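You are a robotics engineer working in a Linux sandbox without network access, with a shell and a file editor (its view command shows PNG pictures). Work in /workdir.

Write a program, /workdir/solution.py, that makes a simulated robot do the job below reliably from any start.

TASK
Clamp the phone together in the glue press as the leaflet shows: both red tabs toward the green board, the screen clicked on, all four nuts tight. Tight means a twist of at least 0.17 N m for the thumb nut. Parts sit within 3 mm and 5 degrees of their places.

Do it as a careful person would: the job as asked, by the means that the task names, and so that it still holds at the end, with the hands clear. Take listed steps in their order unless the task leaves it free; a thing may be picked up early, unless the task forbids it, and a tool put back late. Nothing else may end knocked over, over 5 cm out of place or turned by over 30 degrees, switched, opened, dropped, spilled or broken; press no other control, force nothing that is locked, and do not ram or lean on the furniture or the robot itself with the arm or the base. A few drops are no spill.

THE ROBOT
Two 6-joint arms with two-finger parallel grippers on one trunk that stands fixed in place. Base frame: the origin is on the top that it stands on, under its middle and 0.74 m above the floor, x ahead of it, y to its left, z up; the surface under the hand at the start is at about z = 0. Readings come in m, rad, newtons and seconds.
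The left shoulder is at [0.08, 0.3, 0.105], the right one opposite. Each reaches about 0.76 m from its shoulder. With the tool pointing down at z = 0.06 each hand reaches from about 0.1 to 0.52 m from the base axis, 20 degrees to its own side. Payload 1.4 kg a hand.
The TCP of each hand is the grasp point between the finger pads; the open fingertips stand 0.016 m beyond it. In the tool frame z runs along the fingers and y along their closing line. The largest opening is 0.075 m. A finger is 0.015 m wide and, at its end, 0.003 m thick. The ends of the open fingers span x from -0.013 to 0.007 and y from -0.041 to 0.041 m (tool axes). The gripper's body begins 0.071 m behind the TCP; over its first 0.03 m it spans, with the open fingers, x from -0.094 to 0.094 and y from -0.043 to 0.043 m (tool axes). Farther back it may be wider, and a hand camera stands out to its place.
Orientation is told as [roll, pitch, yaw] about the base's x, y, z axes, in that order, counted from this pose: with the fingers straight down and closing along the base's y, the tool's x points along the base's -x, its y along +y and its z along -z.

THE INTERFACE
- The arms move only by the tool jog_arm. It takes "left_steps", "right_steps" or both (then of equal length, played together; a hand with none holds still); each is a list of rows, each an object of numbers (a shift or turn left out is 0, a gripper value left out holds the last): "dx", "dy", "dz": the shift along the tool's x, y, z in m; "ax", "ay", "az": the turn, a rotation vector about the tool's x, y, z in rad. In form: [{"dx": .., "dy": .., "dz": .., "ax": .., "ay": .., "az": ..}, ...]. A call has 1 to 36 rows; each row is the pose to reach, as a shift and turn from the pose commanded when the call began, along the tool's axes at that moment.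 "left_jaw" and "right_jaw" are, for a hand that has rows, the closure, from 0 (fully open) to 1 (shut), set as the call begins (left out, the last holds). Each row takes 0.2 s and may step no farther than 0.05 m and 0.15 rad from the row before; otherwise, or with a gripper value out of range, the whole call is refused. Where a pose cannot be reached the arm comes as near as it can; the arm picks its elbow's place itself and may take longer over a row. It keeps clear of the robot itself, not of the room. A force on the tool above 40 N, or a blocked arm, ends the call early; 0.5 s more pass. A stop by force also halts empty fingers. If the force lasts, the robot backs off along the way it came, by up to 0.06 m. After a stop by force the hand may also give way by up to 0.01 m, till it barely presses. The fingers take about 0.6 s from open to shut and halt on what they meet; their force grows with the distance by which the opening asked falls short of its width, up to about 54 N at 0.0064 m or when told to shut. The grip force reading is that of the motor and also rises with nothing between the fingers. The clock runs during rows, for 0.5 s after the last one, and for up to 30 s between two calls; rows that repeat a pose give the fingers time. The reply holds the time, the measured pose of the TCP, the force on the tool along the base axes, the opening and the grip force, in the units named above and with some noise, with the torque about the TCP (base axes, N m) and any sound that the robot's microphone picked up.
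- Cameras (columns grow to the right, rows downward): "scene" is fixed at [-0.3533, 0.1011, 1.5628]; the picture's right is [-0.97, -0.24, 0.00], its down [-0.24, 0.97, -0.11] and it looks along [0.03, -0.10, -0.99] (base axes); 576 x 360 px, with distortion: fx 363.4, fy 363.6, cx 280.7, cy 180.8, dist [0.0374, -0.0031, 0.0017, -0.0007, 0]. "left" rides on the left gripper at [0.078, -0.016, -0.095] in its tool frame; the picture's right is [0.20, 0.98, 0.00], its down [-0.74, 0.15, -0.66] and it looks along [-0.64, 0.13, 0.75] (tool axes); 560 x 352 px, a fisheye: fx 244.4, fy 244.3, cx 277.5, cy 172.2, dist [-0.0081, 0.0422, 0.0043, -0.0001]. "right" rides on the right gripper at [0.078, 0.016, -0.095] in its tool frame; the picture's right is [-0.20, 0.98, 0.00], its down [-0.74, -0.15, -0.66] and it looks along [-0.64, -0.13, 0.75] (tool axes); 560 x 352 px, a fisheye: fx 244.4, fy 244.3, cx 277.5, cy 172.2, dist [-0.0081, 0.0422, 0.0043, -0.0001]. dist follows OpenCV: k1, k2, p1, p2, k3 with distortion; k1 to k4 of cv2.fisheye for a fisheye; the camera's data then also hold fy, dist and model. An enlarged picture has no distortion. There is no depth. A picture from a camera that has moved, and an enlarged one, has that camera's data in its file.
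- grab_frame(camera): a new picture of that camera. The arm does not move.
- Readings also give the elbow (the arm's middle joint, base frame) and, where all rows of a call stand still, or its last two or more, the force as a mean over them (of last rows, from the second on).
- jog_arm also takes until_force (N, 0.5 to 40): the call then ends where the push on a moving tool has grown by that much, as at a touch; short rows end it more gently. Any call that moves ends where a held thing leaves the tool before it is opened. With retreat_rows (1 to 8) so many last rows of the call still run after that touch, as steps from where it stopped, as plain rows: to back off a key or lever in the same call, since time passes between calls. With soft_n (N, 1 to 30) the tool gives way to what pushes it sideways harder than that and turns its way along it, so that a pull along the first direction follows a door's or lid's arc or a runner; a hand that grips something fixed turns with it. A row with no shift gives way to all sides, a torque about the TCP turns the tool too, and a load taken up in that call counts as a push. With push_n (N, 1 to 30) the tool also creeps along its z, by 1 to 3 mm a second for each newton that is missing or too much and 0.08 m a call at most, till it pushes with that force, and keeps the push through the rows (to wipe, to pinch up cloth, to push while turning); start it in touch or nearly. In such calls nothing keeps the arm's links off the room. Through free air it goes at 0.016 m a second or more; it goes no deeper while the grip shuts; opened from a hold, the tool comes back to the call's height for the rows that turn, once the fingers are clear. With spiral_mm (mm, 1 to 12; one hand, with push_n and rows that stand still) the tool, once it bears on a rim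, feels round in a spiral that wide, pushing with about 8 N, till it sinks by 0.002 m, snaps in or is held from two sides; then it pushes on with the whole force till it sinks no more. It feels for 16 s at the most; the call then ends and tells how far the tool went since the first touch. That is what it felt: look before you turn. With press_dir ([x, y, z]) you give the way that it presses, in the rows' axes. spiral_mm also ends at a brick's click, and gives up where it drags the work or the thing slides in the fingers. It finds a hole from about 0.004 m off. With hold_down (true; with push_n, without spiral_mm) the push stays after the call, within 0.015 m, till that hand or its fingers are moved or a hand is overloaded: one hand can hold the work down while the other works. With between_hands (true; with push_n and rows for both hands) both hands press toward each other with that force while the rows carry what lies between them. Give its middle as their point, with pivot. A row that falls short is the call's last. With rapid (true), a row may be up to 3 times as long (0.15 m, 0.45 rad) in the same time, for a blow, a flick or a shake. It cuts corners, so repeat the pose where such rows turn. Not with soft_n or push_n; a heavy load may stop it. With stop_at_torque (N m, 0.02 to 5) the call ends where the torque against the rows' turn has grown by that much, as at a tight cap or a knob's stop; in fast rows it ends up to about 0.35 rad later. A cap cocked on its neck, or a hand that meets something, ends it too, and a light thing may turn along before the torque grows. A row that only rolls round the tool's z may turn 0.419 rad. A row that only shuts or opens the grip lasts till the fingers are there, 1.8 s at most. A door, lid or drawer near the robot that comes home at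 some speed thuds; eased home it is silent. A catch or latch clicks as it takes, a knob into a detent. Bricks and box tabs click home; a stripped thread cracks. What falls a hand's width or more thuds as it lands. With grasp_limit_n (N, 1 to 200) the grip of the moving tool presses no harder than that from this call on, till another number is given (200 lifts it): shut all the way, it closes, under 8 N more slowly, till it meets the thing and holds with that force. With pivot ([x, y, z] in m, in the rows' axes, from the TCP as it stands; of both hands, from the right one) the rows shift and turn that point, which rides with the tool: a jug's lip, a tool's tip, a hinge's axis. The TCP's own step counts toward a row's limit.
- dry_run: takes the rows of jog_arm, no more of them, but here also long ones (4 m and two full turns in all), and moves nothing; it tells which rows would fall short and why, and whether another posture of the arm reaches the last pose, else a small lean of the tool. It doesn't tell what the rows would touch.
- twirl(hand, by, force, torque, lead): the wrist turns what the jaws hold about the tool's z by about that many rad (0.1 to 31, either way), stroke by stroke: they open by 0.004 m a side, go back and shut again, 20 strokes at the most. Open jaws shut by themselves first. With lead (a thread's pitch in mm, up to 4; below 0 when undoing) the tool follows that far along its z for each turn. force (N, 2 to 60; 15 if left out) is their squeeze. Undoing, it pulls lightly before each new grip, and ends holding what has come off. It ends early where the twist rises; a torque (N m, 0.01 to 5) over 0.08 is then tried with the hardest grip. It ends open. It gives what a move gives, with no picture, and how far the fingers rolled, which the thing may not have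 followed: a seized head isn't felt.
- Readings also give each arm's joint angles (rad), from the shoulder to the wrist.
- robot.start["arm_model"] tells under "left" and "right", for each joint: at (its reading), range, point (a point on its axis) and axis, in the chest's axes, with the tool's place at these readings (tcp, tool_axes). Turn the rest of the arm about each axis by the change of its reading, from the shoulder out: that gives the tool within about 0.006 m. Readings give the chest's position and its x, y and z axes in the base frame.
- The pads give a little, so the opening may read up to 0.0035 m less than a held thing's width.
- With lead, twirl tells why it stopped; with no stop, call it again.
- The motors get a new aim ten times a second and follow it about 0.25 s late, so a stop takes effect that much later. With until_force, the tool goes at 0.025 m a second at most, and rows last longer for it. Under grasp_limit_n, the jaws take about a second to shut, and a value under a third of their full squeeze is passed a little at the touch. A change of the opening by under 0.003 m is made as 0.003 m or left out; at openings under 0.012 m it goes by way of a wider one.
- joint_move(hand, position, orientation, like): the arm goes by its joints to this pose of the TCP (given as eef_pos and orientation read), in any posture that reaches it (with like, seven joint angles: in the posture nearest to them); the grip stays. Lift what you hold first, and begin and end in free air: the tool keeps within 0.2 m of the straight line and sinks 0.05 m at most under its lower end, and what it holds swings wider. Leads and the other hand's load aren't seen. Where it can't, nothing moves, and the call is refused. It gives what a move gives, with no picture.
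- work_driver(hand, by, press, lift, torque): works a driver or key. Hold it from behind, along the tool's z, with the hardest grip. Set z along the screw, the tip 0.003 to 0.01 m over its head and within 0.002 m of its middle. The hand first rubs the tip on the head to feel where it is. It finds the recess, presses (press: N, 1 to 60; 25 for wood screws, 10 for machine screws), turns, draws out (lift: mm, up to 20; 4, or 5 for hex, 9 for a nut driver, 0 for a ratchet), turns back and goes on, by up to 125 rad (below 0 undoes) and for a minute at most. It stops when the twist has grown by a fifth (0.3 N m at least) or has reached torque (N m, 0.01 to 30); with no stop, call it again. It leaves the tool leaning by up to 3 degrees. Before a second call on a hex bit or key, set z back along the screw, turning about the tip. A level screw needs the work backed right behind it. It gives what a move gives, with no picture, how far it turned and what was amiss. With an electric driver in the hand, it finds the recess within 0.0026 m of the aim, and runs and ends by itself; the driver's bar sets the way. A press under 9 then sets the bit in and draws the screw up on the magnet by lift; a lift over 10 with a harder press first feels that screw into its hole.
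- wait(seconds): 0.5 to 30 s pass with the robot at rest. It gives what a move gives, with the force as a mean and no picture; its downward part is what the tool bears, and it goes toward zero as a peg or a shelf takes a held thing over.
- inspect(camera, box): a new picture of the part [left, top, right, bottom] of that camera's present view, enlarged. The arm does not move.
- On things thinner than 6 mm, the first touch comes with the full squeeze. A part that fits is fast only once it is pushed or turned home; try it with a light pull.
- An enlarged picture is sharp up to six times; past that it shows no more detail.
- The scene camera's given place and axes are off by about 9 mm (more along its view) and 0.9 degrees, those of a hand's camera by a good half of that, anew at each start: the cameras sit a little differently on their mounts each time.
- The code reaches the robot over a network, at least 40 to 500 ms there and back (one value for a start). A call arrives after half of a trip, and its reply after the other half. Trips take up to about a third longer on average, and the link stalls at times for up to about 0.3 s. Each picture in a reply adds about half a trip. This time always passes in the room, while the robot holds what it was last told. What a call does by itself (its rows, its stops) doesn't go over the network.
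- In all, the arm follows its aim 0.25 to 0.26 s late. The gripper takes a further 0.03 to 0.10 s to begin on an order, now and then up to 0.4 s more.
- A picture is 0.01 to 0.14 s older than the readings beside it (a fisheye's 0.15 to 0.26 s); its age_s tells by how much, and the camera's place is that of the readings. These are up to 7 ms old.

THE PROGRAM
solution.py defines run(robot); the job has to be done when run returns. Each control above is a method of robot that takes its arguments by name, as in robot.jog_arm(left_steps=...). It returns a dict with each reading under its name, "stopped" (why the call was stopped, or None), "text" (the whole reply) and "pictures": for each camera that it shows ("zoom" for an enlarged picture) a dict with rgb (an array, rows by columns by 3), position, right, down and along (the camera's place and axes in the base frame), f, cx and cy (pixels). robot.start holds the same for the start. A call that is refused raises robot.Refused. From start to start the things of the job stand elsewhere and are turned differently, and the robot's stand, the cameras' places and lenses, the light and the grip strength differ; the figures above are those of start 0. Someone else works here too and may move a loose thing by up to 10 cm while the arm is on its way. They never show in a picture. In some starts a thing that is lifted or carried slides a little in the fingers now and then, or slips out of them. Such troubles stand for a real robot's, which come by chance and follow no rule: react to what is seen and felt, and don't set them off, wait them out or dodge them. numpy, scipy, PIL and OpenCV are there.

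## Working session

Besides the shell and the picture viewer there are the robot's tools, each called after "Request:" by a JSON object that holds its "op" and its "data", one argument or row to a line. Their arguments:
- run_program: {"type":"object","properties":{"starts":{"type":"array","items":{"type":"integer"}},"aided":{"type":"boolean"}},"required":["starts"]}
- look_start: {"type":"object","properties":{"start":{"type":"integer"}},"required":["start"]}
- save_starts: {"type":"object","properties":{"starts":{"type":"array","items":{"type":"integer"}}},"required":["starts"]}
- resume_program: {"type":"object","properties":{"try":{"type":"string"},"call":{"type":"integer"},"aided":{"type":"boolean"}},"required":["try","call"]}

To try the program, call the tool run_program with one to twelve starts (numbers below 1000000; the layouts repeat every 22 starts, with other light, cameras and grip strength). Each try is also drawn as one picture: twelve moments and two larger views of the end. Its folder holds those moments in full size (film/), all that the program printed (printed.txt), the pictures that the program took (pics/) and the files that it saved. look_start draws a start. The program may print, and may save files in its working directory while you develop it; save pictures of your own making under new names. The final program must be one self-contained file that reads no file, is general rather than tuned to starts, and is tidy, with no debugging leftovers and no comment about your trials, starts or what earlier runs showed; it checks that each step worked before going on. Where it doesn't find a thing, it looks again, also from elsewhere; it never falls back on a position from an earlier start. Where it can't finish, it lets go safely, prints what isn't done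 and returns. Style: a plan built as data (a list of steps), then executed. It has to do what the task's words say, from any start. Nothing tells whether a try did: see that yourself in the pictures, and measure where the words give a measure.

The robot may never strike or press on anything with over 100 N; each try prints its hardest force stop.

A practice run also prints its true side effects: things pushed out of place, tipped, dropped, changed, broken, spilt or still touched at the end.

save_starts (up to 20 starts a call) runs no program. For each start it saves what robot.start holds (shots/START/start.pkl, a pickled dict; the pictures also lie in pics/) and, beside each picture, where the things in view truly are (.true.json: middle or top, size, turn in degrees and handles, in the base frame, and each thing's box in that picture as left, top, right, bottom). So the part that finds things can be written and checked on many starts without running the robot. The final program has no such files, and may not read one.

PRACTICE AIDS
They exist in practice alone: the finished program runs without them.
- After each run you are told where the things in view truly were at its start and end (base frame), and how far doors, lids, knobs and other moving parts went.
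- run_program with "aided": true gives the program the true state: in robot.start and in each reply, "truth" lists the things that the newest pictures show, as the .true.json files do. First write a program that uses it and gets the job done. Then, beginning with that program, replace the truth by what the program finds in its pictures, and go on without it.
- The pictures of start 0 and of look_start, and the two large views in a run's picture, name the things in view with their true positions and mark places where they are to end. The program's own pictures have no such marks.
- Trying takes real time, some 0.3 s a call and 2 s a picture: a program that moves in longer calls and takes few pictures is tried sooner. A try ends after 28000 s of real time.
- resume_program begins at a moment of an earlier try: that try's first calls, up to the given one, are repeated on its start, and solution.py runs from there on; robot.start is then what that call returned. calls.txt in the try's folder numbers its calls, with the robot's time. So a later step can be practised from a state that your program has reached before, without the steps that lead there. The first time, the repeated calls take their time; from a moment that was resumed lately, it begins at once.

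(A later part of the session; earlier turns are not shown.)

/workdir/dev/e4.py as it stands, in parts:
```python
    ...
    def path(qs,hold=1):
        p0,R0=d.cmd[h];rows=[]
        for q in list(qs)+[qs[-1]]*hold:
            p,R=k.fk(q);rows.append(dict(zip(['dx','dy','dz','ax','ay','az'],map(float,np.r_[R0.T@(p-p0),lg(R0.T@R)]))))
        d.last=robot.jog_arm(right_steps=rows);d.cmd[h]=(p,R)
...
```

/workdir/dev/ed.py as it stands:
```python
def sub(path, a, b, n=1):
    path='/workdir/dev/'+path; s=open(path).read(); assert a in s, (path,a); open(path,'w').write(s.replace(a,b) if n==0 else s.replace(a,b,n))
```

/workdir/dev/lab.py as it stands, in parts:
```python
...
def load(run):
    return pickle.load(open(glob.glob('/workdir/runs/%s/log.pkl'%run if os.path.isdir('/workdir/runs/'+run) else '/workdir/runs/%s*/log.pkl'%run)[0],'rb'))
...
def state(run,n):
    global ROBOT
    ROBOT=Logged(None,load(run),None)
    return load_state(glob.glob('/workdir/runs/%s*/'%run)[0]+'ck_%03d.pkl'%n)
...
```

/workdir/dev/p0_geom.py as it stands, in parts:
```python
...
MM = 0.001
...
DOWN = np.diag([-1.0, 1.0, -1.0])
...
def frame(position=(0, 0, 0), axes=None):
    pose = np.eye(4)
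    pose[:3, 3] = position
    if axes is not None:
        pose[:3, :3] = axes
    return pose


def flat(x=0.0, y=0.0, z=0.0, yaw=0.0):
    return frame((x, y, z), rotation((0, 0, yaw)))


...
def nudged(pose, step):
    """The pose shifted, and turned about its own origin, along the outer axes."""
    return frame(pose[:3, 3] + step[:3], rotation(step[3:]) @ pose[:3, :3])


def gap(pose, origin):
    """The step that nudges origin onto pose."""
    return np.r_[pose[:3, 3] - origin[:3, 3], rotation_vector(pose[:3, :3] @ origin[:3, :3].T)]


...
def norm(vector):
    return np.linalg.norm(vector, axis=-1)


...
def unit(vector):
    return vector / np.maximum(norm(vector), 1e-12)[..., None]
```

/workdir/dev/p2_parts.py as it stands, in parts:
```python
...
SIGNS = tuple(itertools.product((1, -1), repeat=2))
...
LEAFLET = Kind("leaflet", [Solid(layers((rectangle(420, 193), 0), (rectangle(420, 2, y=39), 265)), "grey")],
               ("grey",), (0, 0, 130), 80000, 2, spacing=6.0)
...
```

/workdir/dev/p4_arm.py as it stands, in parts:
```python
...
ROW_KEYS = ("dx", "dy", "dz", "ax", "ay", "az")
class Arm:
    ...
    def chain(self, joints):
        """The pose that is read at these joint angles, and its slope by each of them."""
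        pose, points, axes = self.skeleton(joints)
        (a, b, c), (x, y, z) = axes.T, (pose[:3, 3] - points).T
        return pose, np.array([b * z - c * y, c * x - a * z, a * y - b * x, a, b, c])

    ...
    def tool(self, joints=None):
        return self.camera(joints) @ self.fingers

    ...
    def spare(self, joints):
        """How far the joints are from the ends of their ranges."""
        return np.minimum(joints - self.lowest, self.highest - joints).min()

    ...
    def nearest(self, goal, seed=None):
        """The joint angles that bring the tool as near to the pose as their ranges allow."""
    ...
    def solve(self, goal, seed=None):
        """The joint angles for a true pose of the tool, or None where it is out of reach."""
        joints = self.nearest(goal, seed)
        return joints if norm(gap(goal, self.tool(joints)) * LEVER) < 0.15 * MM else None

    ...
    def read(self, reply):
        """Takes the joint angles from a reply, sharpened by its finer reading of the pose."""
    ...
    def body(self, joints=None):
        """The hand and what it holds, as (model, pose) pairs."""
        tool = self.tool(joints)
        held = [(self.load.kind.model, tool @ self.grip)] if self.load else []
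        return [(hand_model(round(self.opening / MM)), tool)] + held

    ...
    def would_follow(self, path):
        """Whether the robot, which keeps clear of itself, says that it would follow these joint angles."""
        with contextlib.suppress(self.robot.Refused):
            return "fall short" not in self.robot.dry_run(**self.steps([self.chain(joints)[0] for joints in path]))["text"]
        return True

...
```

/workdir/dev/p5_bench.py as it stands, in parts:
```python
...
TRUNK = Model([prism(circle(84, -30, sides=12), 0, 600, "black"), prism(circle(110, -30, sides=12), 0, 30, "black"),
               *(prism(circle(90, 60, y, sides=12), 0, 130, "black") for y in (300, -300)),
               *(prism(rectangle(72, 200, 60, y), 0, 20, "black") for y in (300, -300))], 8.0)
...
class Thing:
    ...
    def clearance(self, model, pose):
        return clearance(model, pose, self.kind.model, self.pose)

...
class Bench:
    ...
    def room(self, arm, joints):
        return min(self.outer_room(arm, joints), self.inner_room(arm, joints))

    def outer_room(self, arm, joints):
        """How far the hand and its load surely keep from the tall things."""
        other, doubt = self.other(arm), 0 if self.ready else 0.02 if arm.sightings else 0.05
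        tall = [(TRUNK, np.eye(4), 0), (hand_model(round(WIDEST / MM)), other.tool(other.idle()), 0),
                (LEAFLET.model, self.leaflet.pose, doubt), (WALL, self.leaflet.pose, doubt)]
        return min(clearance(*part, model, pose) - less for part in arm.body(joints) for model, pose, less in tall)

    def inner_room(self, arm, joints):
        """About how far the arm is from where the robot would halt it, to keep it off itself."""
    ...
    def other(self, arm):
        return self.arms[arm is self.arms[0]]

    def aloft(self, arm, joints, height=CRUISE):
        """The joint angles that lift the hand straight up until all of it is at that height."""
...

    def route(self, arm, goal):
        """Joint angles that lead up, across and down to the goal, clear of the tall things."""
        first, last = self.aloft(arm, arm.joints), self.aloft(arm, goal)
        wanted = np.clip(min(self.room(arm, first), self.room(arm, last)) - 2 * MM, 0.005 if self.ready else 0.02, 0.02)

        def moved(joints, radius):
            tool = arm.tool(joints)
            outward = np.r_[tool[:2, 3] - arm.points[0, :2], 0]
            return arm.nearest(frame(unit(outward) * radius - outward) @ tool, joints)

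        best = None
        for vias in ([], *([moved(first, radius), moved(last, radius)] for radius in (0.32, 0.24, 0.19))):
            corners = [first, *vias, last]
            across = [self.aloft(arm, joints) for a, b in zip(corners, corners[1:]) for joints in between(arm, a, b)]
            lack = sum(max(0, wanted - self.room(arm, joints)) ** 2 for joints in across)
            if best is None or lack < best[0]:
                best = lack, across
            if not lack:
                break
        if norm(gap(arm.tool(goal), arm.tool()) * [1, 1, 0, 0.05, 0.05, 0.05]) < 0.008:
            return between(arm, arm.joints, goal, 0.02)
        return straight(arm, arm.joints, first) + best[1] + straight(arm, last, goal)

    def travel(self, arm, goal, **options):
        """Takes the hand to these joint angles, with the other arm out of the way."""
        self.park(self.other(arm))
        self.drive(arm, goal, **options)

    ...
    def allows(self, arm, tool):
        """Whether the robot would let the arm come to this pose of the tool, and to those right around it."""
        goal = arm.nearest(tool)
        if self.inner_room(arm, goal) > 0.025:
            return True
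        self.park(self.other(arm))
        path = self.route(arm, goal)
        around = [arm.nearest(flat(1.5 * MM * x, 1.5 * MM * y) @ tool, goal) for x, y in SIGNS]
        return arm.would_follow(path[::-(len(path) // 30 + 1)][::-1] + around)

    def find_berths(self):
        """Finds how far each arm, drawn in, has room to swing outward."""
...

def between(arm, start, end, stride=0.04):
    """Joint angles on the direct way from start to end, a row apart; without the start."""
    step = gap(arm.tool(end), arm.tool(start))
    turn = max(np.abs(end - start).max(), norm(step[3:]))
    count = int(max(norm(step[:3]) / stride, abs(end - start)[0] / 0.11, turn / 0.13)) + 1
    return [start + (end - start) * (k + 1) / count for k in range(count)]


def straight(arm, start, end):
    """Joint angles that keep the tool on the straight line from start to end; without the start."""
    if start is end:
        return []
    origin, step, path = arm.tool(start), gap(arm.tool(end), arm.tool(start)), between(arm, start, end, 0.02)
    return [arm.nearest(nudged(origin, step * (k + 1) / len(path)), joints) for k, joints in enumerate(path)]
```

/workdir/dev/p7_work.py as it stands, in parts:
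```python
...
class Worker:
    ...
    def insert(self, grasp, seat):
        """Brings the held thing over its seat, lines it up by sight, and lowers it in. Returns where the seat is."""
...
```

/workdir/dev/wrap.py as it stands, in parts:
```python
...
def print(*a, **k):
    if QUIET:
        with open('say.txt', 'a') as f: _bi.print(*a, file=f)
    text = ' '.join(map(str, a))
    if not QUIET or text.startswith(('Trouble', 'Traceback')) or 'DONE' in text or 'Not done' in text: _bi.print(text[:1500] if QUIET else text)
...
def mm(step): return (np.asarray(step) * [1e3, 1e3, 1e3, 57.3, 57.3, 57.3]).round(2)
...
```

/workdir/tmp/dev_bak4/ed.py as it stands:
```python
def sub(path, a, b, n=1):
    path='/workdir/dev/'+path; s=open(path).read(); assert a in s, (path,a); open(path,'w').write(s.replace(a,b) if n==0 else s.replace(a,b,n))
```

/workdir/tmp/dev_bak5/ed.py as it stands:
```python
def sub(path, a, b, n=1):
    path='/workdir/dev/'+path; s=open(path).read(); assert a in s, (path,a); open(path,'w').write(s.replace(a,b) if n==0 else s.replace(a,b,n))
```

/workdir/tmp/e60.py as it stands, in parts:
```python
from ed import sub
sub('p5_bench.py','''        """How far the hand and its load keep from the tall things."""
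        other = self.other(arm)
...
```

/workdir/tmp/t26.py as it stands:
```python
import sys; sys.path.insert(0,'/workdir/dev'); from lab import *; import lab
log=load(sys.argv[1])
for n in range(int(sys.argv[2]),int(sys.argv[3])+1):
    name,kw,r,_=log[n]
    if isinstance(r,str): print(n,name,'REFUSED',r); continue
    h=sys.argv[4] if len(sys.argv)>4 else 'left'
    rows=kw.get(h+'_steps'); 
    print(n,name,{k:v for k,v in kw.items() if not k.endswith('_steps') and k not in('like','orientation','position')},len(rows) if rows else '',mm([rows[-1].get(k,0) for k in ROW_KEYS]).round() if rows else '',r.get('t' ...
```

```bash
cd /workdir; sed -n 331,610p dev/p7_work.py
```

```text
    def click(self, seat, under):
        """Presses on the middle of the screen until its clips snap. If they don't, it and the part under it are laid anew."""
        for lower in (under, seat):
            if lower.thing is None:
                self.fit_part(lower)
        bench, screen, self.planner.known = self.bench, seat.thing, {}
        tools = [levelled(screen.pose) @ frame((0, 0, SCREEN.model.high[2] + TIP * MM), rotation((0, 0, yaw)) @ DOWN)
                 for yaw in np.arange(8) * np.pi / 4]
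        options = [(stance.cost + 0.4 * arm.parked + 0.1 * norm(gap(tool, arm.tool())), arm, tool)
                   for arm in bench.arms for tool in tools for stance in [self.planner.stance(arm, tool, screen, [0.0])] if stance]
        if not options:
            raise Trouble("the screen is out of reach")
        _, arm, tool = min(options, key=lambda option: option[0])
        bench.travel(arm, arm.nearest(raised(tool, 0.012)), **arm.jaw(0, grasp_limit_n=20))
        arm.reach(arm.nearest(raised(tool, MM), arm.joints))
        for force in (12, 22, 26, 30):
            if not self.clicked():
                arm.push(force)
        arm.rise(0.015)
        if not self.clicked():
            under.reopen()
            seat.reopen()
            raise Trouble("the screen has not clicked on")

    def clicked(self):
        return [sound for sound in self.bench.sounds if sound != "crack"][-1:] == ["snap"]

    # The nuts

    def sweep(self, arm, stud):
        """The longest run of yaws, clockwise, through which the upright hand can turn the stud's nut."""
        bench, point = self.bench, carry(self.bench.press.pose @ stud.pose, (0, 0, -5 * MM))

        def free(yaw):
            tool = over_nut(point, yaw)
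            joints = arm.solve(tool)
            return (joints is not None and arm.solve(raised(tool, 0.028), joints) is not None and arm.spare(joints) > 0.04
                    and bench.outer_room(arm, joints) > 0.01 and bench.inner_room(arm, joints) > -0.01 and bench.allows(arm, tool))

        if arm not in stud.sweeps:
            yaws = arm.azimuth(point) + np.arange(2.2, -2.2, -TURN_STEP)
            stud.sweeps[arm] = max((list(run) for good, run in itertools.groupby(yaws, free) if good), key=len, default=[])
            say('  sweep', arm.hand, len(stud.sweeps[arm]))
        return stud.sweeps[arm]

    def can_turn(self, stud):
        """A test of whether a grasp leaves the hand upright at the stud, with room for a long first stroke."""
        sweeps = {arm: self.sweep(arm, stud) for arm in self.bench.arms}
        stroke = np.clip(max(map(len, sweeps.values())) - 4, 3, 14)

        def suits(arm, goal, grip):
            yaw = yaw_of((goal @ inverse(grip))[:3, :3] @ DOWN)
            return tilt_of(grip) < 0.02 and any(abs(wrapped(yaw - free)) < TURN_STEP / 2 for free in sweeps[arm][:-stroke])

        return suits

    def stroke(self, arm, tool, point, angle, step=TURN_STEP, **options):
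        """Turns the hand clockwise about the point, beginning in the pose tool. Returns whether nothing stopped it."""
        path = [arm.nearest(tool, arm.joints)]
        for share in np.linspace(0, 1, int(abs(angle) / step) + 2)[1:]:
            path.append(arm.nearest(spun(tool, point, -angle * share), path[-1]))
        return arm.trace(path, 1, **options)

    def start_nut(self, stud):
        """Sets a nut on the stud and turns it until a light pull shows that the thread holds it."""
        nut = self.fallen_in(stud)
        if nut is None:
            grasp = self.fetch(stud)
            if not any(self.catch_thread(grasp, stud) for _ in range(4)):
                raise Trouble("the nut does not catch its thread")
            nut = self.let_go(grasp.arm)
        nut.pose, nut.done, stud.thing = frame(stud.foot(self.bench.press.pose)), True, nut

    def catch_thread(self, grasp, stud):
        arm, place = grasp.arm, self.insert(grasp, stud)
        point, tool = place[:3, 3], raised(place, -MM) @ inverse(arm.grip)
        angle = wrapped(yaw_of(tool[:3, :3] @ DOWN) - self.sweep(arm, stud)[-1] - 2.5) + 2.5
        stud.height, start = NUT_START, arm.tool()
        self.stroke(arm, tool, point, angle, stop_at_torque=0.2)
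        before = arm.tool()
        stud.count(start, before)
        arm.rise(6 * MM)
        say('  pull', round(angle, 2), mm(gap(arm.tool(), before)), arm.reply[arm.hand + '_contact_force'], mm(gap(before @ arm.grip, place)))
        caught = STIFFNESS * gap(arm.tool(), before)[2] < -arm.reply[arm.hand + "_contact_force"][2]
        arm.relax()
        return caught

    def sight_nut(self, arm, stud):
        """Where this hand now sees the foot of the stud's nut, or None. A count that is far from that is dropped."""
        bench, nut = self.bench, stud.thing
        view, press = self.survey_press(arm, np.vstack([carry(nut.pose, NUT.model.corners * 1.3),
                                                        carry(bench.press.pose, press_marks(stud.pose))]))
        spread = [0.3 * MM, 0.3 * MM, 3 * MM, 0.003, 0.003, 0.001]
        fits = [fit_closely([view], NUT.model, raised(frame(stud.foot(press)), rise), spread, bench.scene(nut))
                for rise in (0, NUT_START - stud.height)]
        fit = fits[0] if fits[0].support > 0.75 else max(fits, key=lambda fit: fit.weight)
        height = (inverse(press) @ fit.pose)[2, 3]
        say('  nut', round(fit.support, 2), fit.count, 'z %.1f counted %.2f' % (height / MM, stud.height / MM))
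        if fit.support < 0.5:
            return None
        if abs(height - stud.height) > NUT_DOUBT:
            stud.height = NUT_START if height > NUT_START - NUT_DOUBT else height
        nut.pose = frame(stud.foot(bench.press.pose))
        return fit.pose[:3, 3]

    def straddle(self, stud, stroke):
        """Brings open fingers down around the stud's nut, with room for a stroke of that length if may be.

        Returns the arm, the nut's foot, the hand's yaw and the length of stroke that there is room for.
        """
        bench, nut = self.bench, stud.thing
        sweeps = {arm: self.sweep(arm, stud) for arm in bench.arms}
        arm = max(bench.arms, key=lambda arm: min(len(sweeps[arm]), stroke / TURN_STEP) * (0.7 if arm.parked else 1))
        yaws = sweeps[arm]
        if len(yaws) < 4:
            raise Trouble("a nut is out of reach")
        spare = max(0, len(yaws) - 1 - int(stroke / TURN_STEP)) // 2
        for yaw in (yaws[spare], yaws[-1 - spare], yaws[len(yaws) // 2]):
            bench.travel(arm, arm.nearest(raised(over_nut(nut.pose[:3, 3], yaw), 0.02)), **arm.jaw(AROUND_NUT))
            point = self.sight_nut(arm, stud)
            if point is not None:
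                break
        else:
            stud.reopen()
            bench.miss(nut)
            raise Trouble("a nut does not show on its stud")
        if yaw != yaws[spare]:
            bench.travel(arm, arm.nearest(raised(over_nut(point, yaws[spare]), 0.02)))
        arm.get_down(over_nut(point, yaws[spare]), NUT)
        return arm, point, yaws[spare], yaws[spare] - yaws[-1 - spare]

    def grip_nut(self, arm, squeeze):
        arm.shift_jaws(0, grasp_limit_n=squeeze)
        if abs(arm.opening - NUT.width) > 3 * MM:
            raise Trouble("the fingers have missed a nut")

    def run_down(self, stud):
        """Spins a nut down its stud, stroke by stroke, until it is just free of the bar."""
        for _ in range(3):
            if stud.thing is None:
                self.start_nut(stud)
            arm, point, yaw, length = self.straddle(stud, 3.4)
            free = True
            while free and stud.angle_to(NUT_FREE) > 0.3:
                self.grip_nut(arm, NUT.squeeze)
                start = arm.tool()
                free = self.stroke(arm, over_nut(point, yaw), point, min(length, stud.angle_to(NUT_FREE)), stop_at_torque=0.18)
                angle = stud.count(start, arm.tool())
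                point = point - (0, 0, angle * PITCH / (2 * np.pi))
                arm.drag.append(arm.twist())
                say('  stroke %.2f, at %.2f' % (angle, stud.height / MM), arm.opening, arm.reply[arm.hand + '_contact_force'], arm.reply[arm.hand + '_ft_torque'])
                arm.shift_jaws(AROUND_NUT)
                if free and stud.angle_to(NUT_FREE) > 0.3:
                    self.stroke(arm, over_nut(point, yaw - angle), point, -angle, 2 * TURN_STEP, rapid=True)
            arm.rise(0.02)
            if self.sight_nut(arm, stud) is not None and stud.angle_to(NUT_FREE) <= 0.3:
                return
        if stud.height > NUT_FREE + NUT_DOUBT:
            raise Trouble("a nut does not run down its stud")

    def wind(self, stud, height, twist):
        """Turns a nut in small steps until it is down at that height, or takes the twist."""
        arm, point, yaw, length = self.straddle(stud, 1.6)
        self.grip_nut(arm, 200)
        angle, most, twists = 0.0, min(max(stud.angle_to(height), 0.2), length, 1.6), [0.0]
        while np.mean(twists[-2:]) < twist and twists[-1] < twist + 0.06 and angle < most - 0.06:
            angle += 0.065 if twists[-1] > 0.7 * TIGHT or angle == 0 else 0.13
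            before = arm.tool()
            arm.play([arm.nearest(over_nut(point, yaw - angle), arm.joints)] * 2)
            stud.count(before, arm.tool())
            twists.append(arm.twist() - np.median(arm.drag))
        stud.twist = max(twists[-2:])
        stud.give = angle if stud.twist >= TIGHT else np.inf
        say('  wind %.2f to %.2f' % (angle, stud.height / MM), np.round(twists[1:], 2), 'drag %.2f' % np.median(arm.drag), arm.opening, arm.reply[arm.hand + '_finger_force'])
        arm.shift_jaws(AROUND_NUT)
        arm.rise(0.02)

    def tighten(self, studs):
        """Winds the nuts down in rounds, level with each other, until all are tight and none gives much any more."""
        while max(stud.give for stud in studs) > 0.5 or np.mean([stud.give for stud in studs]) > 0.3:
            stud = min(studs, key=lambda stud: stud.tries)
            if stud.tries >= 14:
                if min(stud.twist for stud in studs) >= TIGHT:
                    return
                raise Trouble("the nuts do not get tight")
            if stud.thing is None:
                self.run_down(stud)
            twist = min(TIGHT, min(other.twist for other in studs) + 0.17)
            self.wind(stud, NUT_FREE - (stud.tries + 1) * NUT_ROUND, twist)
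            stud.tries += 1

    def inspect_work(self, seats):
        """Makes sure that the screen is still clicked on, and that the parts on top still sit in their places."""
        for seat in seats:
            if seat.thing is None:
                self.fit_part(seat)
        unseen = list(seats)
        for overview in self.overviews(self.nearer_arm(), self.bench.press.pose[:3, 3]):
            unseen = [seat for seat in unseen if not self.seated(seat, seat.thing, *overview, (3, 3.2, 4.5))]
            if not unseen:
                break
        else:
            for seat in unseen:
                if seat.kind is STOP:
                    seat.reopen()
            raise Trouble(f"the {unseen[0].kind.name} does not show in its place")
        if not self.clicked() or "crack" in self.bench.sounds:
            raise Trouble("something was heard to give way in the press")


def over_nut(point, yaw):
    """The pose of the upright tool that holds a nut whose foot is at the point."""
    return flat(*point, yaw) @ frame((0, 0, NUT.tips + TIP * MM), DOWN)


def squared(seen, planned):
    """The grip once the closing fingers have centred the thing and turned it to face them."""
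    step = gap(seen, planned)
    return nudged(planned, step * [1, 0, 1, 0, 1, 0])


def press_marks(place):
    """Points of the press around a place in it, that a picture of that place should take in."""
    points = np.array([(x, y, 0.02) for x in (-0.05, 0.05) for y in (-0.06, 0.06)])
    return points + [0.7, 0, 0] * place[:3, 3]


# ---------------------------------------------------------------- the plan

def make_plan():
    """The steps in the leaflet's order, each as (what it does, the Worker's method, its arguments)."""
    stops = [Seat(STOP, side * PIN_X, 0, 12, side * 90, 10.1) for side in (1, -1)]
    body = Seat(BODY, 0, 0, 20, 0, 18, 0.3)
    battery = Seat(BATTERY, -10.5, 0, 21.5, 0, 4, on=body, shallow=True, strict=(2.4, 1.3, 2.4))
    screen = Seat(SCREEN, 0, 0, 28, 0, 10, 0.3, on=body)
    pad = Seat(PAD, 0, 0, 28.5, 0, 9.5, 0.5, strict=(2.0, 3.2, 3.5))
    plate = Seat(PLATE, 0, 0, 36.5, 0, 1.5, 0.5, strict=(1.6, 3.2, 3))
    bars = [Seat(BAR, side * STUD_X, 0, 42.5, 90, 16.5, 1) for side in (1, -1)]
    studs = [Stud(x * STUD_X, y * STUD_Y) for x, y in ((1, 1), (-1, -1), (1, -1), (-1, 1))]
    return [
        ("find the press and the parts", Worker.get_ready),
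        *((f"put end stop {n} on its pins", Worker.fit_part, seat) for n, seat in enumerate(stops, 1)),
        ("lay the phone body between the stops", Worker.fit_part, body),
        ("lay the battery in, its tab toward the board", Worker.fit_part, battery),
        ("lay the screen on, its tab toward the board", Worker.fit_part, screen),
        ("click the screen on", Worker.click, screen, battery),
        ("lay the pad on the screen", Worker.fit_part, pad),
        ("lay the pressure plate on the pad", Worker.fit_part, plate),
        *((f"put clamp bar {n} over its studs", Worker.fit_part, seat) for n, seat in enumerate(bars, 1)),
        *((f"screw nut {n} on", Worker.run_down, stud) for n, stud in enumerate(studs, 1)),
        ("tighten the nuts, crosswise", Worker.tighten, studs),
        ("look the work over", Worker.inspect_work, [*stops, plate]),
    ]


def attempt(robot, action, *arguments, tries=1, mend=None):
    """Runs the action until it works, mending after each trouble. Returns whether it has worked."""
    for _ in range(tries):
        try:
            action(*arguments)
            return True
        except (Trouble, robot.Refused) as trouble:
            print(f"Trouble: {trouble}.")
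            say('TROUBLE')
            if mend:
                attempt(robot, mend, tries=3)
    return False


def run(robot):
    worker, plan = Worker(robot), make_plan()
    while plan:
        _, method, *arguments = plan[0]
        if not attempt(robot, method, worker, *arguments, tries=8, mend=worker.recover):
            break
        plan.pop(0)
    if worker.bench.press and not attempt(robot, worker.withdraw, tries=2, mend=worker.recover):
        plan.append(("draw the hands back",))
    print("Not done: " + "; ".join(step[0] for step in plan) + "." if plan else "The phone is clamped in the press.")
```

```bash
cd /workdir; grep -n -B12 -A6 "Trouble" runs/024_start36/say.txt | cut -c1-200 | head -150
```

```text
83-[#107 t=296 r=829]   lowered 14.0 [-0.06  0.64 -0.37  0.34 -0.01 -0.  ] [0.7, -0.4, 0.4]
84-[#108 t=298 r=834]   lowered 0.3 [-0.72  1.08  0.16  0.26  0.19  0.03] [0.8, -1.0, 1.3]
85-[#114 t=305 r=845]   press 0.89 698 [-0.76 -0.62  0.02 -0.46  0.38 -0.24] f 518
86-[#114 t=305 r=848]   seat phone body 0.99 470 [ 0.38  0.64 -0.19  0.24 -0.33  0.27]
87-[#114 t=305 r=848] ===== lay the battery in, its tab toward the board cpu 101
88-[#114 t=305 r=854] plan left battery direct cost 1.17 hold [ 0.   0.  16.8  0.   0.   0. ] open 0.0501
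89-[#116 t=313 r=869] things 
90-     thumb nut      [383.  80.   3.  -1.  -0.   0.] merit 23 NEW 
91-     pressure plate [277. -25.  20.  -5.  -6.  91.] merit 15 NEW GONE ['thumb nut']
92-[#118 t=322 r=894]   close 0.75 130 [-0.88 -0.15  3.53 -1.08  7.16 -0.77] at [275.67 -25.52  23.45  -0.04   0.3   89.91] f 560
93-[#120 t=328 r=898]   down [-1.16 -0.41 -0.06 -0.01  0.06 -0.24] [-0.3, -0.8, -0.1]
94-[#121 t=330 r=900]   grip 0.0 0.0 [-1.08  0.   -2.05  0.   -0.31  0.  ]
95:Trouble: the fingers have missed the pressure plate.
96-[#121 t=330 r=900] TROUBLE
97-[#125 t=335 r=915] things GONE ['battery']
98-[#128 t=343 r=935] things GONE []
99-[#130 t=351 r=950] things GONE []
100-[#133 t=362 r=962] things GONE []
101-[#135 t=367 r=969] things 
102-     pressure plate [ 286. -304.    6.    7.   -5.   92.] merit 140 NEW 
103-     clamp bar      [ 371. -260.    7.   -1.   -1.   91.] merit 88 NEW 
104-     clamp bar      [ 421. -259.    7.    1.    3.   91.] merit 67 NEW GONE ['clamp bar', 'clamp bar', 'pressure plate']
105-[#137 t=372 r=979] things GONE []
106-[#139 t=378 r=990] things 
107-     battery        [ 179.   87.   13.    6.   -4. -124.] merit 36 NEW GONE []
108-[#139 t=378 r=991] plan right battery direct cost 0.89 hold [  0.     0.    16.8    0.    -0.   180.01] open 0.0501
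109-[#141 t=386 r=1002] things GONE []
110-[#143 t=392 r=1010]   print 1.0 1.0 [0. 0. 0. 0. 0. 0.]
111-[#143 t=392 r=1010]   close 1.0 161 [ 0.68  0.63 -1.29  0.61 -3.44  0.23] at [ 183.14   89.28    8.62   11.04   -5.   -124.39] f 931
112-[#146 t=399 r=1017]   down [ 4.18  1.47  1.03  0.16  0.2  -0.56] [-1.3, -2.4, 0.1]
113-[#147 t=402 r=1020]   grip 0.0 32.1 [-3.13  0.   -0.02  0.   -0.22  0.  ]
114:Trouble: the fingers have missed the battery.
115-[#147 t=402 r=1020] TROUBLE
116-[#151 t=407 r=1042] things 
117-     battery        [ 182.   80.    7.   -1.   -1. -109.] merit 81 NEW GONE ['battery']
118-[#151 t=407 r=1045] plan right battery direct cost 1.58 hold [ 13.    -0.    16.8    0.    -0.   180.01] open 0.0501
119-[#154 t=420 r=1059] things GONE []
120-[#156 t=426 r=1068]   print 1.0 1.0 [0. 0. 0. 0. 0. 0.]
--
307-[#495 t=1326 r=2273]   stroke 3.50, at 54.49 0.023 [-0.3, -1.5, 1.3] [-0.22, -0.13, 0.02]
308-[#499 t=1340 r=2290]   stroke 3.50, at 53.94 0.0226 [1.4, -1.8, 0.2] [-0.16, -0.03, 0.03]
309-[#503 t=1353 r=2307]   stroke 3.51, at 53.38 0.0226 [1.4, -3.8, 1.1] [0.08, -0.01, 0.04]
310-[#507 t=1367 r=2324]   stroke 3.32, at 52.85 0.0229 [-0.6, -2.2, 0.4] [-0.13, -0.1, 0.04]
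311-[#511 t=1370 r=2333]   press 0.96 232 [-0.7  -1.07  1.25 -0.49  0.05 -0.06] f 514
312-[#511 t=1370 r=2334]   nut 0.96 104 z 52.8 counted 52.85
313-[#511 t=1370 r=2334] ===== screw nut 4 on cpu 209
314-[#511 t=1370 r=2334]   sweep left 31
315-[#511 t=1370 r=2334]   sweep right 6
316-[#512 t=1370 r=2338] plan left thumb nut direct cost 1.04 hold [ 0.   0.  19.5  0.   0.   0. ] open 0.0376
317-#514 jog_arm stopped in row 23 (left hand): the force on the tool passed its limit at 50 N (the readings are from after the stop) (hand on the robot's body) 
318-[#514 t=1381 r=2344]   STOP [0.6, -2.2, 0.3] [0.05, 0.05, 0.05] 0.0749
319:Trouble: the left arm did not get through.
320-[#516 t=1384 r=2347] TROUBLE
321-[#520 t=1388 r=2352] things GONE []
322-[#521 t=1388 r=2354] plan left thumb nut direct cost 0.77 hold [ 0.   0.  19.5  0.   0.   0. ] open 0.0376
323-[#523 t=1392 r=2357] things GONE []
324-[#526 t=1396 r=2362]   close 0.97 105 [-0.58  0.37  1.22  0.05 -0.12  0.  ] at [ 46.92 -92.27   3.56  -0.51  -0.03   0.02] f 928
325-[#528 t=1400 r=2365]   down [-0.79  0.11  0.46  0.01  0.04 -0.14] [0.4, -0.1, 1.3]
```

```bash
cd /workdir; ls runs/024_start36/ck_* | tr '\n' ' '; python tmp/t26.py 024_start36 511 524 left | cut -c1-200; cat > tmp/t64.py <<'E'
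import sys; sys.path.insert(0,'/workdir/dev'); from lab import *; import lab
run=sys.argv[1]; ck=int(sys.argv[2]); n=int(sys.argv[3]); hand=sys.argv[4]
w,plan=state(run,ck); log=load(run); b=w.bench; arm=b.arms[hand=='right']
for a in b.arms: a.read(next(log[k][2] for k in range(n-1,0,-1) if 't' in log[k][2]))
b.other(arm).parked=True; arm.opening=0.075
cmd=arm.chain(arm.joints)[0]; q=arm.joints
e=arm.errors.copy(); print(e.round(3))
for i,row in enumerate(log[n][1][hand+'_steps']):
    P=cmd@nudged(np.eye(4),np.array([row[k] for k in ROW_KEYS]))
    for _ in range(30):
        p,J=arm.chain(q); q=q+np.linalg.solve(J.T@J+1e-6*np.eye(6),J.T@gap(P,p))*0.7
    print(i+1,mm(gap(arm.tool(q),frame(axes=DOWN))).round(),'trunk %.0f outer %.0f inner %.0f'%(1e3*clearance(*arm.body(q)[0],TRUNK,np.eye(4)),1e3*b.outer_room(arm,q),1e3*b.inner_room(arm,q)),q.round(2))
print(log[n][2]['text'][:900])
E
python tmp/t64.py 024_start36 511 514 left; grep -h "passed its limit\|leant\|robot's body" runs/02[34]_*/say.txt | cut -c1-220
```

```text
runs/024_start36/ck_032.pkl runs/024_start36/ck_069.pkl runs/024_start36/ck_092.pkl runs/024_start36/ck_1085.pkl runs/024_start36/ck_1089.pkl runs/024_start36/ck_114.pkl runs/024_start36/ck_177.pkl runs/024_start36/ck_200.pkl runs/024_start36/ck_207.pkl runs/024_start36/ck_235.pkl runs/024_start36/ck_268.pkl runs/024_start36/ck_290.pkl runs/024_start36/ck_312.pkl runs/024_start36/ck_378.pkl runs/024_start36/ck_446.pkl runs/024_start36/ck_511.pkl runs/024_start36/ck_585.pkl 511 inspect {'camera': 'left', 'box': [200, 57, 423, 73]}   None None None None None None
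512 dry_run {} 32 [-193.  -29.   73.   -2.   -2. -150.] None None None None None None
513 jog_arm {} 4 [-0. -1. -8.  0. -0. -0.] 1375.5 [0.2225, -0.0234, 0.1067] [-0.019, 0.021, -2.648] 0.038 [-1.5, -0.2, -1.4] None
514 jog_arm {'left_jaw': 0.0} 26 [-187.  -30.    3.   -2.   -2. -151.] 1381.2 [0.0798, -0.0427, 0.1078] [0.115, -0.042, -0.548] 0.0749 [0.6, -2.2, 0.3] stopped in row 23 (left hand): the force on the 
515 joint_move {'hand': 'left'}   1382.2 [0.0795, -0.0434, 0.1072] [0.11, -0.04, -0.553] 0.0749 [0.1, -2.7, 1.3] None
516 jog_arm {} 7 [ -0.   3. -19.  -0.   0.   0.] 1384.5 [0.0802, -0.0418, 0.1275] [0.115, -0.038, -0.553] 0.0749 [-1.0, 3.6, -1.2] None
517 joint_move {'hand': 'left'}   1385.5 [0.0801, -0.0414, 0.1273] [0.115, -0.037, -0.551] 0.0749 [-0.2, 1.5, -0.8] None
518 jog_arm {'left_jaw': 0.0} 2 [0. 0. 0. 0. 0. 0.] 1386.8 [0.0801, -0.0415, 0.1274] [0.115, -0.037, -0.551] 0.0749 [-0.3, 1.4, -1.3] None
519 jog_arm {'left_jaw': 0.0} 4 [ 0.  0.  0. -0.  0. -0.] 1388.4 [0.0801, -0.0415, 0.1274] [0.115, -0.037, -0.551] 0.0749 [-0.6, 1.7, -1.2] None
520 grab_frame {'camera': 'left'}   None None None None None None
521 dry_run {} 13 [  9. -72.  94.   5.   4. -30.] None None None None None None
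522 jog_arm {'left_jaw': 0.0} 8 [  7. -62.  18.   5.   4. -30.] 1392.4 [0.045, -0.0869, 0.1029] [0.014, -0.002, -0.026] 0.0749 [0.1, 0.5, 1.0] None
523 grab_frame {'camera': 'left'}   None None None None None None
524 dry_run {} 8 [ 2. -3. 75.  1. -1.  0.] None None None None None None
[-0.004  0.01   0.008 -0.035 -0.029  0.017 -0.004  0.001 -0.003 -0.009  0.     0.     0.005  0.003 -0.002  0.006 -0.012 -0.001 -0.    -0.    -0.001 -0.001 -0.002 -0.001]
1 [ 220.  -24.   98.    1.    0. -144.] trunk 44 outer 44 inner 90 [ 1.25  0.39  1.44  1.33  1.59 -1.28]
2 [ 213.  -22.   98.    1.    0. -137.] trunk 51 outer 51 inner 84 [ 1.26  0.4   1.44  1.33  1.6  -1.15]
3 [ 205.  -21.   98.    1.    0. -131.] trunk 56 outer 56 inner 78 [ 1.27  0.4   1.43  1.33  1.6  -1.03]
4 [ 197.  -20.   98.    1.    0. -124.] trunk 80 outer 80 inner 73 [ 1.29  0.4   1.43  1.33  1.6  -0.9 ]
5 [ 189.  -20.   98.    1.   -0. -117.] trunk 80 outer 80 inner 69 [ 1.3   0.4   1.43  1.33  1.6  -0.77]
6 [ 180.  -20.   98.    1.   -0. -111.] trunk 80 outer 80 inner 65 [ 1.31  0.41  1.42  1.33  1.6  -0.65]
7 [ 171.  -20.   98.    1.   -0. -104.] trunk 80 outer 80 inner 61 [ 1.32  0.41  1.42  1.33  1.6  -0.52]
8 [162. -22.  98.   1.  -0. -98.] trunk 55 outer 55 inner 59 [ 1.34  0.41  1.41  1.33  1.6  -0.4 ]
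9 [153. -23.  97.   1.  -1. -91.] trunk 49 outer 49 inner 57 [ 1.35  0.42  1.41  1.34  1.6  -0.27]
10 [144. -25.  97.   1.  -1. -85.] trunk 41 outer 41 inner 55 [ 1.36  0.42  1.4   1.34  1.6  -0.14]
11 [134. -28.  97.   1.  -1. -78.] trunk 39 outer 39 inner 54 [ 1.37  0.42  1.4   1.34  1.6  -0.02]
12 [125. -31.  97.   1.  -1. -72.] trunk 33 outer 33 inner 53 [1.38 0.43 1.4  1.34 1.6  0.11]
13 [116. -35.  97.   1.  -1. -65.] trunk 37 outer 37 inner 47 [1.4  0.43 1.39 1.34 1.61 0.24]
14 [108. -39.  96.   1.  -1. -59.] trunk 19 outer 19 inner 29 [1.41 0.43 1.39 1.34 1.61 0.36]
15 [ 99. -43.  96.   1.  -1. -52.] trunk 2 outer 2 inner 11 [1.42 0.43 1.38 1.34 1.61 0.49]
16 [ 91. -48.  96.   1.  -1. -46.] trunk -15 outer -15 inner -6 [1.43 0.44 1.38 1.34 1.61 0.62]
17 [ 83. -54.  96.   1.  -1. -39.] trunk -19 outer -19 inner -21 [1.45 0.44 1.38 1.34 1.61 0.74]
18 [ 76. -59.  95.   1.  -1. -32.] trunk -20 outer -20 inner -32 [1.46 0.44 1.37 1.34 1.61 0.87]
19 [ 69. -65.  95.   1.  -2. -26.] trunk -24 outer -24 inner -34 [1.47 0.45 1.37 1.34 1.61 0.99]
20 [ 62. -71.  95.   1.  -2. -19.] trunk -29 outer -29 inner -26 [1.48 0.45 1.36 1.34 1.61 1.12]
21 [ 57. -78.  95.   0.  -2. -13.] trunk -16 outer -16 inner -14 [1.49 0.45 1.36 1.34 1.61 1.25]
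22 [ 51. -84.  95.   0.  -2.  -6.] trunk 1 outer 1 inner 1 [1.51 0.46 1.35 1.34 1.61 1.37]
23 [ 46. -90.  94.   0.  -2.   0.] trunk 16 outer 16 inner 16 [1.52 0.46 1.35 1.34 1.62 1.5 ]
24 [ 46. -90.  94.   0.  -2.   0.] trunk 16 outer 16 inner 16 [1.52 0.46 1.35 1.34 1.62 1.5 ]
25 [ 46. -90.  94.   0.  -2.   0.] trunk 16 outer 16 inner 16 [1.52 0.46 1.35 1.34 1.62 1.5 ]
26 [ 46. -90.  94.   0.  -2.   0.] trunk 16 outer 16 inner 16 [1.52 0.46 1.35 1.34 1.62 1.5 ]
t: 1381.2
left_eef_pos: [0.0798, -0.0427, 0.1078]
left_orientation: [0.115, -0.042, -0.548]
left_contact_force: [0.6, -2.2, 0.3]
left_ft_torque: [0.05, 0.05, 0.05]
left_gripper_width: 0.0749
left_finger_force: 0.1
left_joint angles: [1.461, 0.443, 0.0, 1.347, 1.417, 1.674, 0.918]
left_elbow: [0.075, 0.1682, 0.3438]
right_eef_pos: [0.1608, -0.4617, 0.1118]
right_orientation: [-0.01, 0.264, -1.007]
right_contact_force: [-0.3, 0.2, 0.9]
right_ft_torque: [-0.01, 0.02, 0.0]
right_gripper_width: 0.075
right_finger_force: 0.1
right_joint angles: [-1.005, 0.099, 0.0, 1.852, 1.454, 1.58, 0.002]
right_elbow: [0.085, -0.3389, 0.368]
left joints allow a turn about the tool's z of: [1.92, -1.047]
chest position: [-0.0001, -0.0001, 0.1049]
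chest axes: [[1.0, 0.0, 0.0], [0.0, 1.0, 0.0], [0.0, 0.0, 1.0]]
stops so far: 1, the hardest at 50 N
stopped in row 23 (left hand): the force on the tool passed its
#553 jog_arm stopped in row 7 (right hand): the arm was blocked (arm near the robot's body) 
#503 jog_arm left hand out of reach, approached as far as the arm can: row 7 (row 7: the arm would meet the robot's body; short by 0.008 m and 0.0 rad) 
#289 jog_arm left hand out of reach, approached as far as the arm can: row 21 (row 21: the arm would meet the other arm; short by 0.016 m and 0.0 rad) | the left forearm leant on something, up to 7 N 
#290 joint_move the left forearm leant on something, up to 7 N 
#292 jog_arm left hand out of reach, approached as far as the arm can: row 1 (row 1: the arm would meet the other arm; short by 0.013 m and 0.017 rad) | the left forearm leant on something, up to 7 N 
#293 joint_move the left forearm leant on something, up to 7 N 
#339 jog_arm left hand out of reach, approached as far as the arm can: row 22 (row 22: the arm would meet the other arm; short by 0.015 m and 0.0 rad) | the left forearm leant on something, up to 7 N 
#340 joint_move the left forearm leant on something, up to 6 N 
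#342 jog_arm left hand out of reach, approached as far as the arm can: row 1 (row 1: the arm would meet the other arm; short by 0.012 m and 0.017 rad) | the left forearm leant on something, up to 7 N 
#343 joint_move the left forearm leant on something, up to 6 N 
#357 jog_arm left hand out of reach, approached as far as the arm can: row 21 (row 21: the arm would meet the other arm; short by 0.016 m and 0.017 rad) | the left forearm leant on something, up to 6 N 
#358 joint_move the left forearm leant on something, up to 7 N 
#360 jog_arm left hand out of reach, approached as far as the arm can: row 1 (row 1: the arm would meet the other arm; short by 0.018 m and 0.017 rad) | the left forearm leant on something, up to 5 N 
#361 joint_move the left forearm leant on something, up to 6 N 
#386 jog_arm left hand out of reach, approached as far as the arm can: row 22 (row 22: the arm would meet the other arm; short by 0.013 m and 0.0 rad) | the left forearm leant on something, up to 5 N 
#387 joint_move the left forearm leant on something, up to 5 N 
#389 jog_arm left hand out of reach, approached as far as the arm can: row 1 (row 1: the arm would meet the other arm; short by 0.009 m and 0.017 rad) | the left forearm leant on something, up to 5 N 
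#390 joint_move the left forearm leant on something, up to 5 N 
#404 jog_arm left hand out of reach, approached as far as the arm can: row 21 (row 21: the arm would meet the other arm; short by 0.008 m and 0.0 rad) | the left forearm leant on something, up to 6 N 
#405 joint_move the left forearm leant on something, up to 6 N 
#413 jog_arm left hand out of reach, approached as far as the arm can: row 22 (row 22: the arm would meet the other arm; short by 0.021 m and 0.017 rad) | the left forearm leant on something, up to 5 N 
#414 joint_move the left forearm leant on something, up to 4 N 
#416 jog_arm left hand out of reach, approached as far as the arm can: row 1 (row 1: the arm would meet the other arm; short by 0.018 m and 0.017 rad) | the left forearm leant on something, up to 5 N 
#417 joint_move the left forearm leant on something, up to 6 N 
#4 jog_arm the right forearm leant on something, up to 11 N 
#514 jog_arm stopped in row 23 (left hand): the force on the tool passed its limit at 50 N (the readings are from after the stop) (hand on the robot's body) 
#505 jog_arm right hand out of reach, approached as far as the arm can: row 2 (row 2: the arm would meet the robot's body; short by 0.005 m and 0.0 rad) 
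#507 jog_arm right hand out of reach, approached as far as the arm can: row 1 (row 1: the arm would meet the robot's body; short by 0.005 m and 0.0 rad) 
```

```bash
cd /workdir; cat > tmp/t65.py <<'E'
import sys; sys.path.insert(0,'/workdir/dev'); from lab import *; import lab
cases=[]
for run in sys.argv[1:]:
    cks=sorted(int(f.split('ck_')[1][:-4]) for f in glob.glob('runs/%s/ck_*'%run))
    if not cks: continue
    w,plan=state(run,cks[-1]); log=load(run); b=w.bench; last=log[0][2]; out=[]; total=0
    for a in b.arms: a.load=None; a.parked=False
    for n in range(1,len(log)):
        name,kw,r,_=log[n]
        if name=='jog_arm':
            hand='left' if 'left_steps' in kw else 'right'; arm=b.arms[hand=='right']; rows=kw[hand+'_steps']
            e=np.array([[row[k] for k in ROW_KEYS] for row in rows])
            if norm(e[:,:2]).max()>0.04:
                arm.read(last); cmd=arm.chain(arm.joints)[0]; q=arm.joints; rooms=[]; qs=[]; total+=1
                for row in e:
                    P=cmd@nudged(np.eye(4),row)
                    for _ in range(4):
                        p,J=arm.chain(q); q=q+np.linalg.solve(J.T@J+1e-6*np.eye(6),J.T@gap(P,p))
                    body=arm.body(q)[0]; qs.append(q)
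                    rooms.append([clearance(*body,TRUNK,np.eye(4)),clearance(*body,LEAFLET.model,b.leaflet.pose),b.inner_room(arm,q)])
                rooms=np.array(rooms)*1e3; m=rooms.min(0)
                if m.min()<12 and m.min()<min(rooms[0].min(),rooms[-1].min())-3:
                    out.append('#%d %s min %s ends %.0f %.0f'%(n,hand,m.round(),rooms[0].min(),rooms[-1].min())); cases.append((run,cks[-1],hand,arm.joints.copy(),q))
        if not isinstance(r,str) and 't' in r: last=r
    print(run,total,*out,sep='\n   ',flush=True)
pickle.dump(cases,open('tmp/routes.pkl','wb'))
E
time python tmp/t65.py $(ls runs | grep 024_)
```

```text
024_start17 83
024_start18 82
024_start23 82
024_start24 75 #411 right min [-2. 80. -0.] ends 80 18 #419 right min [-8. 80. -6.] ends 15 80
024_start26 83
024_start29 140 #2 right min [80. -9. 79.] ends 7 80 #40 right min [80. 12. 32.] ends 80 16
024_start30 80 #373 right min [19. 80.  4.] ends 9 80
024_start33 76
024_start34 88
024_start35 74
024_start36 108 #514 left min [-29.  80. -34.] ends 53 15
024_start44 87
real	0m41.840s
user	0m40.887s
sys	0m1.019s
```

```bash
cd /workdir; cat > tmp/e61.py <<'E'
from ed import sub
s=open('/workdir/dev/p5_bench.py').read()
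a=s.index('    def route(self, arm, goal):'); b=s.index('    def travel(self')
new='''    def route(self, arm, goal):
        """Joint angles that lead up, across and down to the goal."""
        if norm(gap(arm.tool(goal), arm.tool()) * [1, 1, 0, 0.05, 0.05, 0.05]) < 0.008:
            return between(arm, arm.joints, goal, 0.02)
        first, last = self.aloft(arm, arm.joints), self.aloft(arm, goal)
        return straight(arm, arm.joints, first) + self.crossing(arm, first, last) + straight(arm, last, goal)

    def crossing(self, arm, first, last):
        """The first way between these joint angles that keeps clear of the tall things, or else the roomiest."""
        wanted = np.clip(min(self.room(arm, first), self.room(arm, last)) - 2 * MM, 0.005 if self.ready else 0.02, 0.02)
        best = np.inf, None
        for corners in detours(arm, first, last):
            path = [self.aloft(arm, joints) for a, b in zip(corners, corners[1:]) for joints in between(arm, a, b)]
            lack = sum(max(0, wanted - self.room(arm, joints)) ** 2 for joints in path)
            if lack < 0.8 * best[0]:
                best = lack, path
            if not lack:
                break
        return best[1]

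'''
s=s[:a]+new+s[b:]
s=s.replace('''        path = self.route(arm, goal)
        around = [arm.nearest(flat(1.5 * MM * x, 1.5 * MM * y) @ tool, goal) for x, y in SIGNS]
        return arm.would_follow(path[::-(len(path) // 30 + 1)][::-1] + around)
''','''        path = self.route(arm, goal)
        around = [arm.nearest(flat(1.5 * MM * x, 1.5 * MM * y) @ tool, goal) for x, y in SIGNS]
        return (min(self.outer_room(arm, joints) for joints in path) > min(3 * MM, self.outer_room(arm, arm.joints) - MM)
                and arm.would_follow(path[::-(len(path) // 30 + 1)][::-1] + around))
''')
s=s.replace('''def between(arm, start, end, stride=0.04):''','''def detours(arm, first, last):
    """Corners of ways between these joint angles: direct, drawn in or reaching out, with the hand turned early or late."""
    def outward(joints):
        return np.r_[arm.tool(joints)[:2, 3] - arm.points[0, :2], 0]

    def moved(joints, radius):
        return arm.nearest(frame((unit(outward(joints)) * radius - outward(joints))) @ arm.tool(joints), joints)

    yield first, last
    farthest = max(norm(outward(first)), norm(outward(last)))
    swings = []
    for radius in (0.32, 0.24, 0.19, farthest + 0.03, farthest + 0.07):
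        swings.append((moved(first, radius), moved(last, radius)))
        yield first, *swings[-1], last
    for start, end in [(first, last), *swings]:
        yield first, start, np.r_[start[:5], end[5]], end, last
        yield first, start, np.r_[end[:5], start[5]], end, last


def between(arm, start, end, stride=0.04):''')
open('/workdir/dev/p5_bench.py','w').write(s)
sub('p5_bench.py','frame((unit(outward(joints)) * radius - outward(joints)))','frame(unit(outward(joints)) * radius - outward(joints))')
E
PYTHONPATH=dev python tmp/e61.py; cat > tmp/t66.py <<'E'
import sys; sys.path.insert(0,'/workdir/dev'); from lab import *; import lab
for run,ck,hand,q0,q1 in pickle.load(open('tmp/routes.pkl','rb')):
    if '29' in run: continue
    w,plan=state(run,ck); b=w.bench; arm=b.arms[hand=='right']
    for a in b.arms: a.load=None; a.parked=False; a.opening=.075
    arm.joints=q0; t=time.time(); p=b.route(arm,q1)
    print(run,len(p),'%.1fs'%(time.time()-t),np.round([b.room(arm,q)*1e3 for q in p]))
rng=np.random.default_rng(0)
for run in ('024_start36','023_start7'):
    cks=sorted(int(f.split('ck_')[1][:-4]) for f in glob.glob('runs/%s/ck_*'%run)) 
    if not cks: continue
    w,plan=state(run,cks[-1]); b=w.bench
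    for a in b.arms: a.load=None; a.parked=False; a.opening=.075
    def rnd(arm,tight):
        while True:
            T=flat(rng.uniform(-.05,.55),rng.uniform(-.5,.5),.02,rng.uniform(-3.14,3.14))@frame(axes=DOWN)
            q=arm.solve(T)
            if q is None or arm.spare(q)<.03: continue
            q=b.aloft(arm,q); o,i=b.outer_room(arm,q),b.inner_room(arm,q)
            if o>.005 and i>-.015 and (min(o,i)<.04)==tight: return q
    res=[]
    for k in range(150):
        arm=b.arms[k%2]; q0,q1=rnd(arm,k%4<1),rnd(arm,True); arm.joints=q0; t=time.time(); p=b.route(arm,q1); t=time.time()-t
        o=min(b.outer_room(arm,q) for q in p); d=min(b.outer_room(arm,q) for q in between(arm,q0,q1)); res.append((o,d,t,len(p)))
        if o<.003: print(arm.hand,mm(gap(arm.tool(q0),frame(axes=DOWN)))[[0,1,5]].round(),mm(gap(arm.tool(q1),frame(axes=DOWN)))[[0,1,5]].round(),round(o*1e3),round(d*1e3))
    res=np.array(res); print(run,'bad',(res[:,0]<.003).sum(),'direct bad',(res[:,1]<.003).sum(),'time',res[:,2].mean(),res[:,2].max(),'len',res[:,3].mean(),res[:,3].max())
E
python tmp/t66.py
```

```text
024_start24 25 0.3s [80. 80. 80. 80. 80. 80. 80. 80. 80. 75. 75. 70. 58. 50. 46. 31. 27. 35. 46. 36. 33. 29. 23. 15. 15.]
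024_start24 28 0.2s [15. 15. 15. 15. 30. 38. 33. 25. 29. 47. 55. 68. 74. 80. 80. 80. 80. 80. 80. 80. 80. 80. 80. 80. 80. 80. 80. 80.]
024_start30 12 0.0s [ 9.  8.  4. 33. 56. 74. 80. 80. 80. 80. 80. 80.]
024_start36 33 0.5s [47. 56. 80. 80. 80. 80. 80. 80. 80. 76. 71. 66. 61. 55. 51. 42. 40. 38. 34. 31. 24. 20. 20. 20. 19. 18. 17. 17. 28. 28. 21. 15. 15.]
left [ 130.  -77. -170.] [ 13. 129. 154.] -21 -60
right [444. -85. 119.] [ -44. -135. -152.] -1 -61
left [ -21.  156. -176.] [178. 399.  53.] -2 -2
left [520. 308.  73.] [-44. 194. 130.] -1 -45
left [208.  40.  42.] [ -38.  215. -107.] -18 -18
left [-37. 235. 109.] [ 213.   25. -139.] -1 -40
right [ 531. -481.   60.] [ -41. -182.  113.] -27 -47
left [ 149.  -72. -101.] [ -19.  210. -145.] -39 -58
024_start36 bad 8 direct bad 13 time 0.3811010471979777 2.41438889503479 len 18.446666666666665 44.0
```

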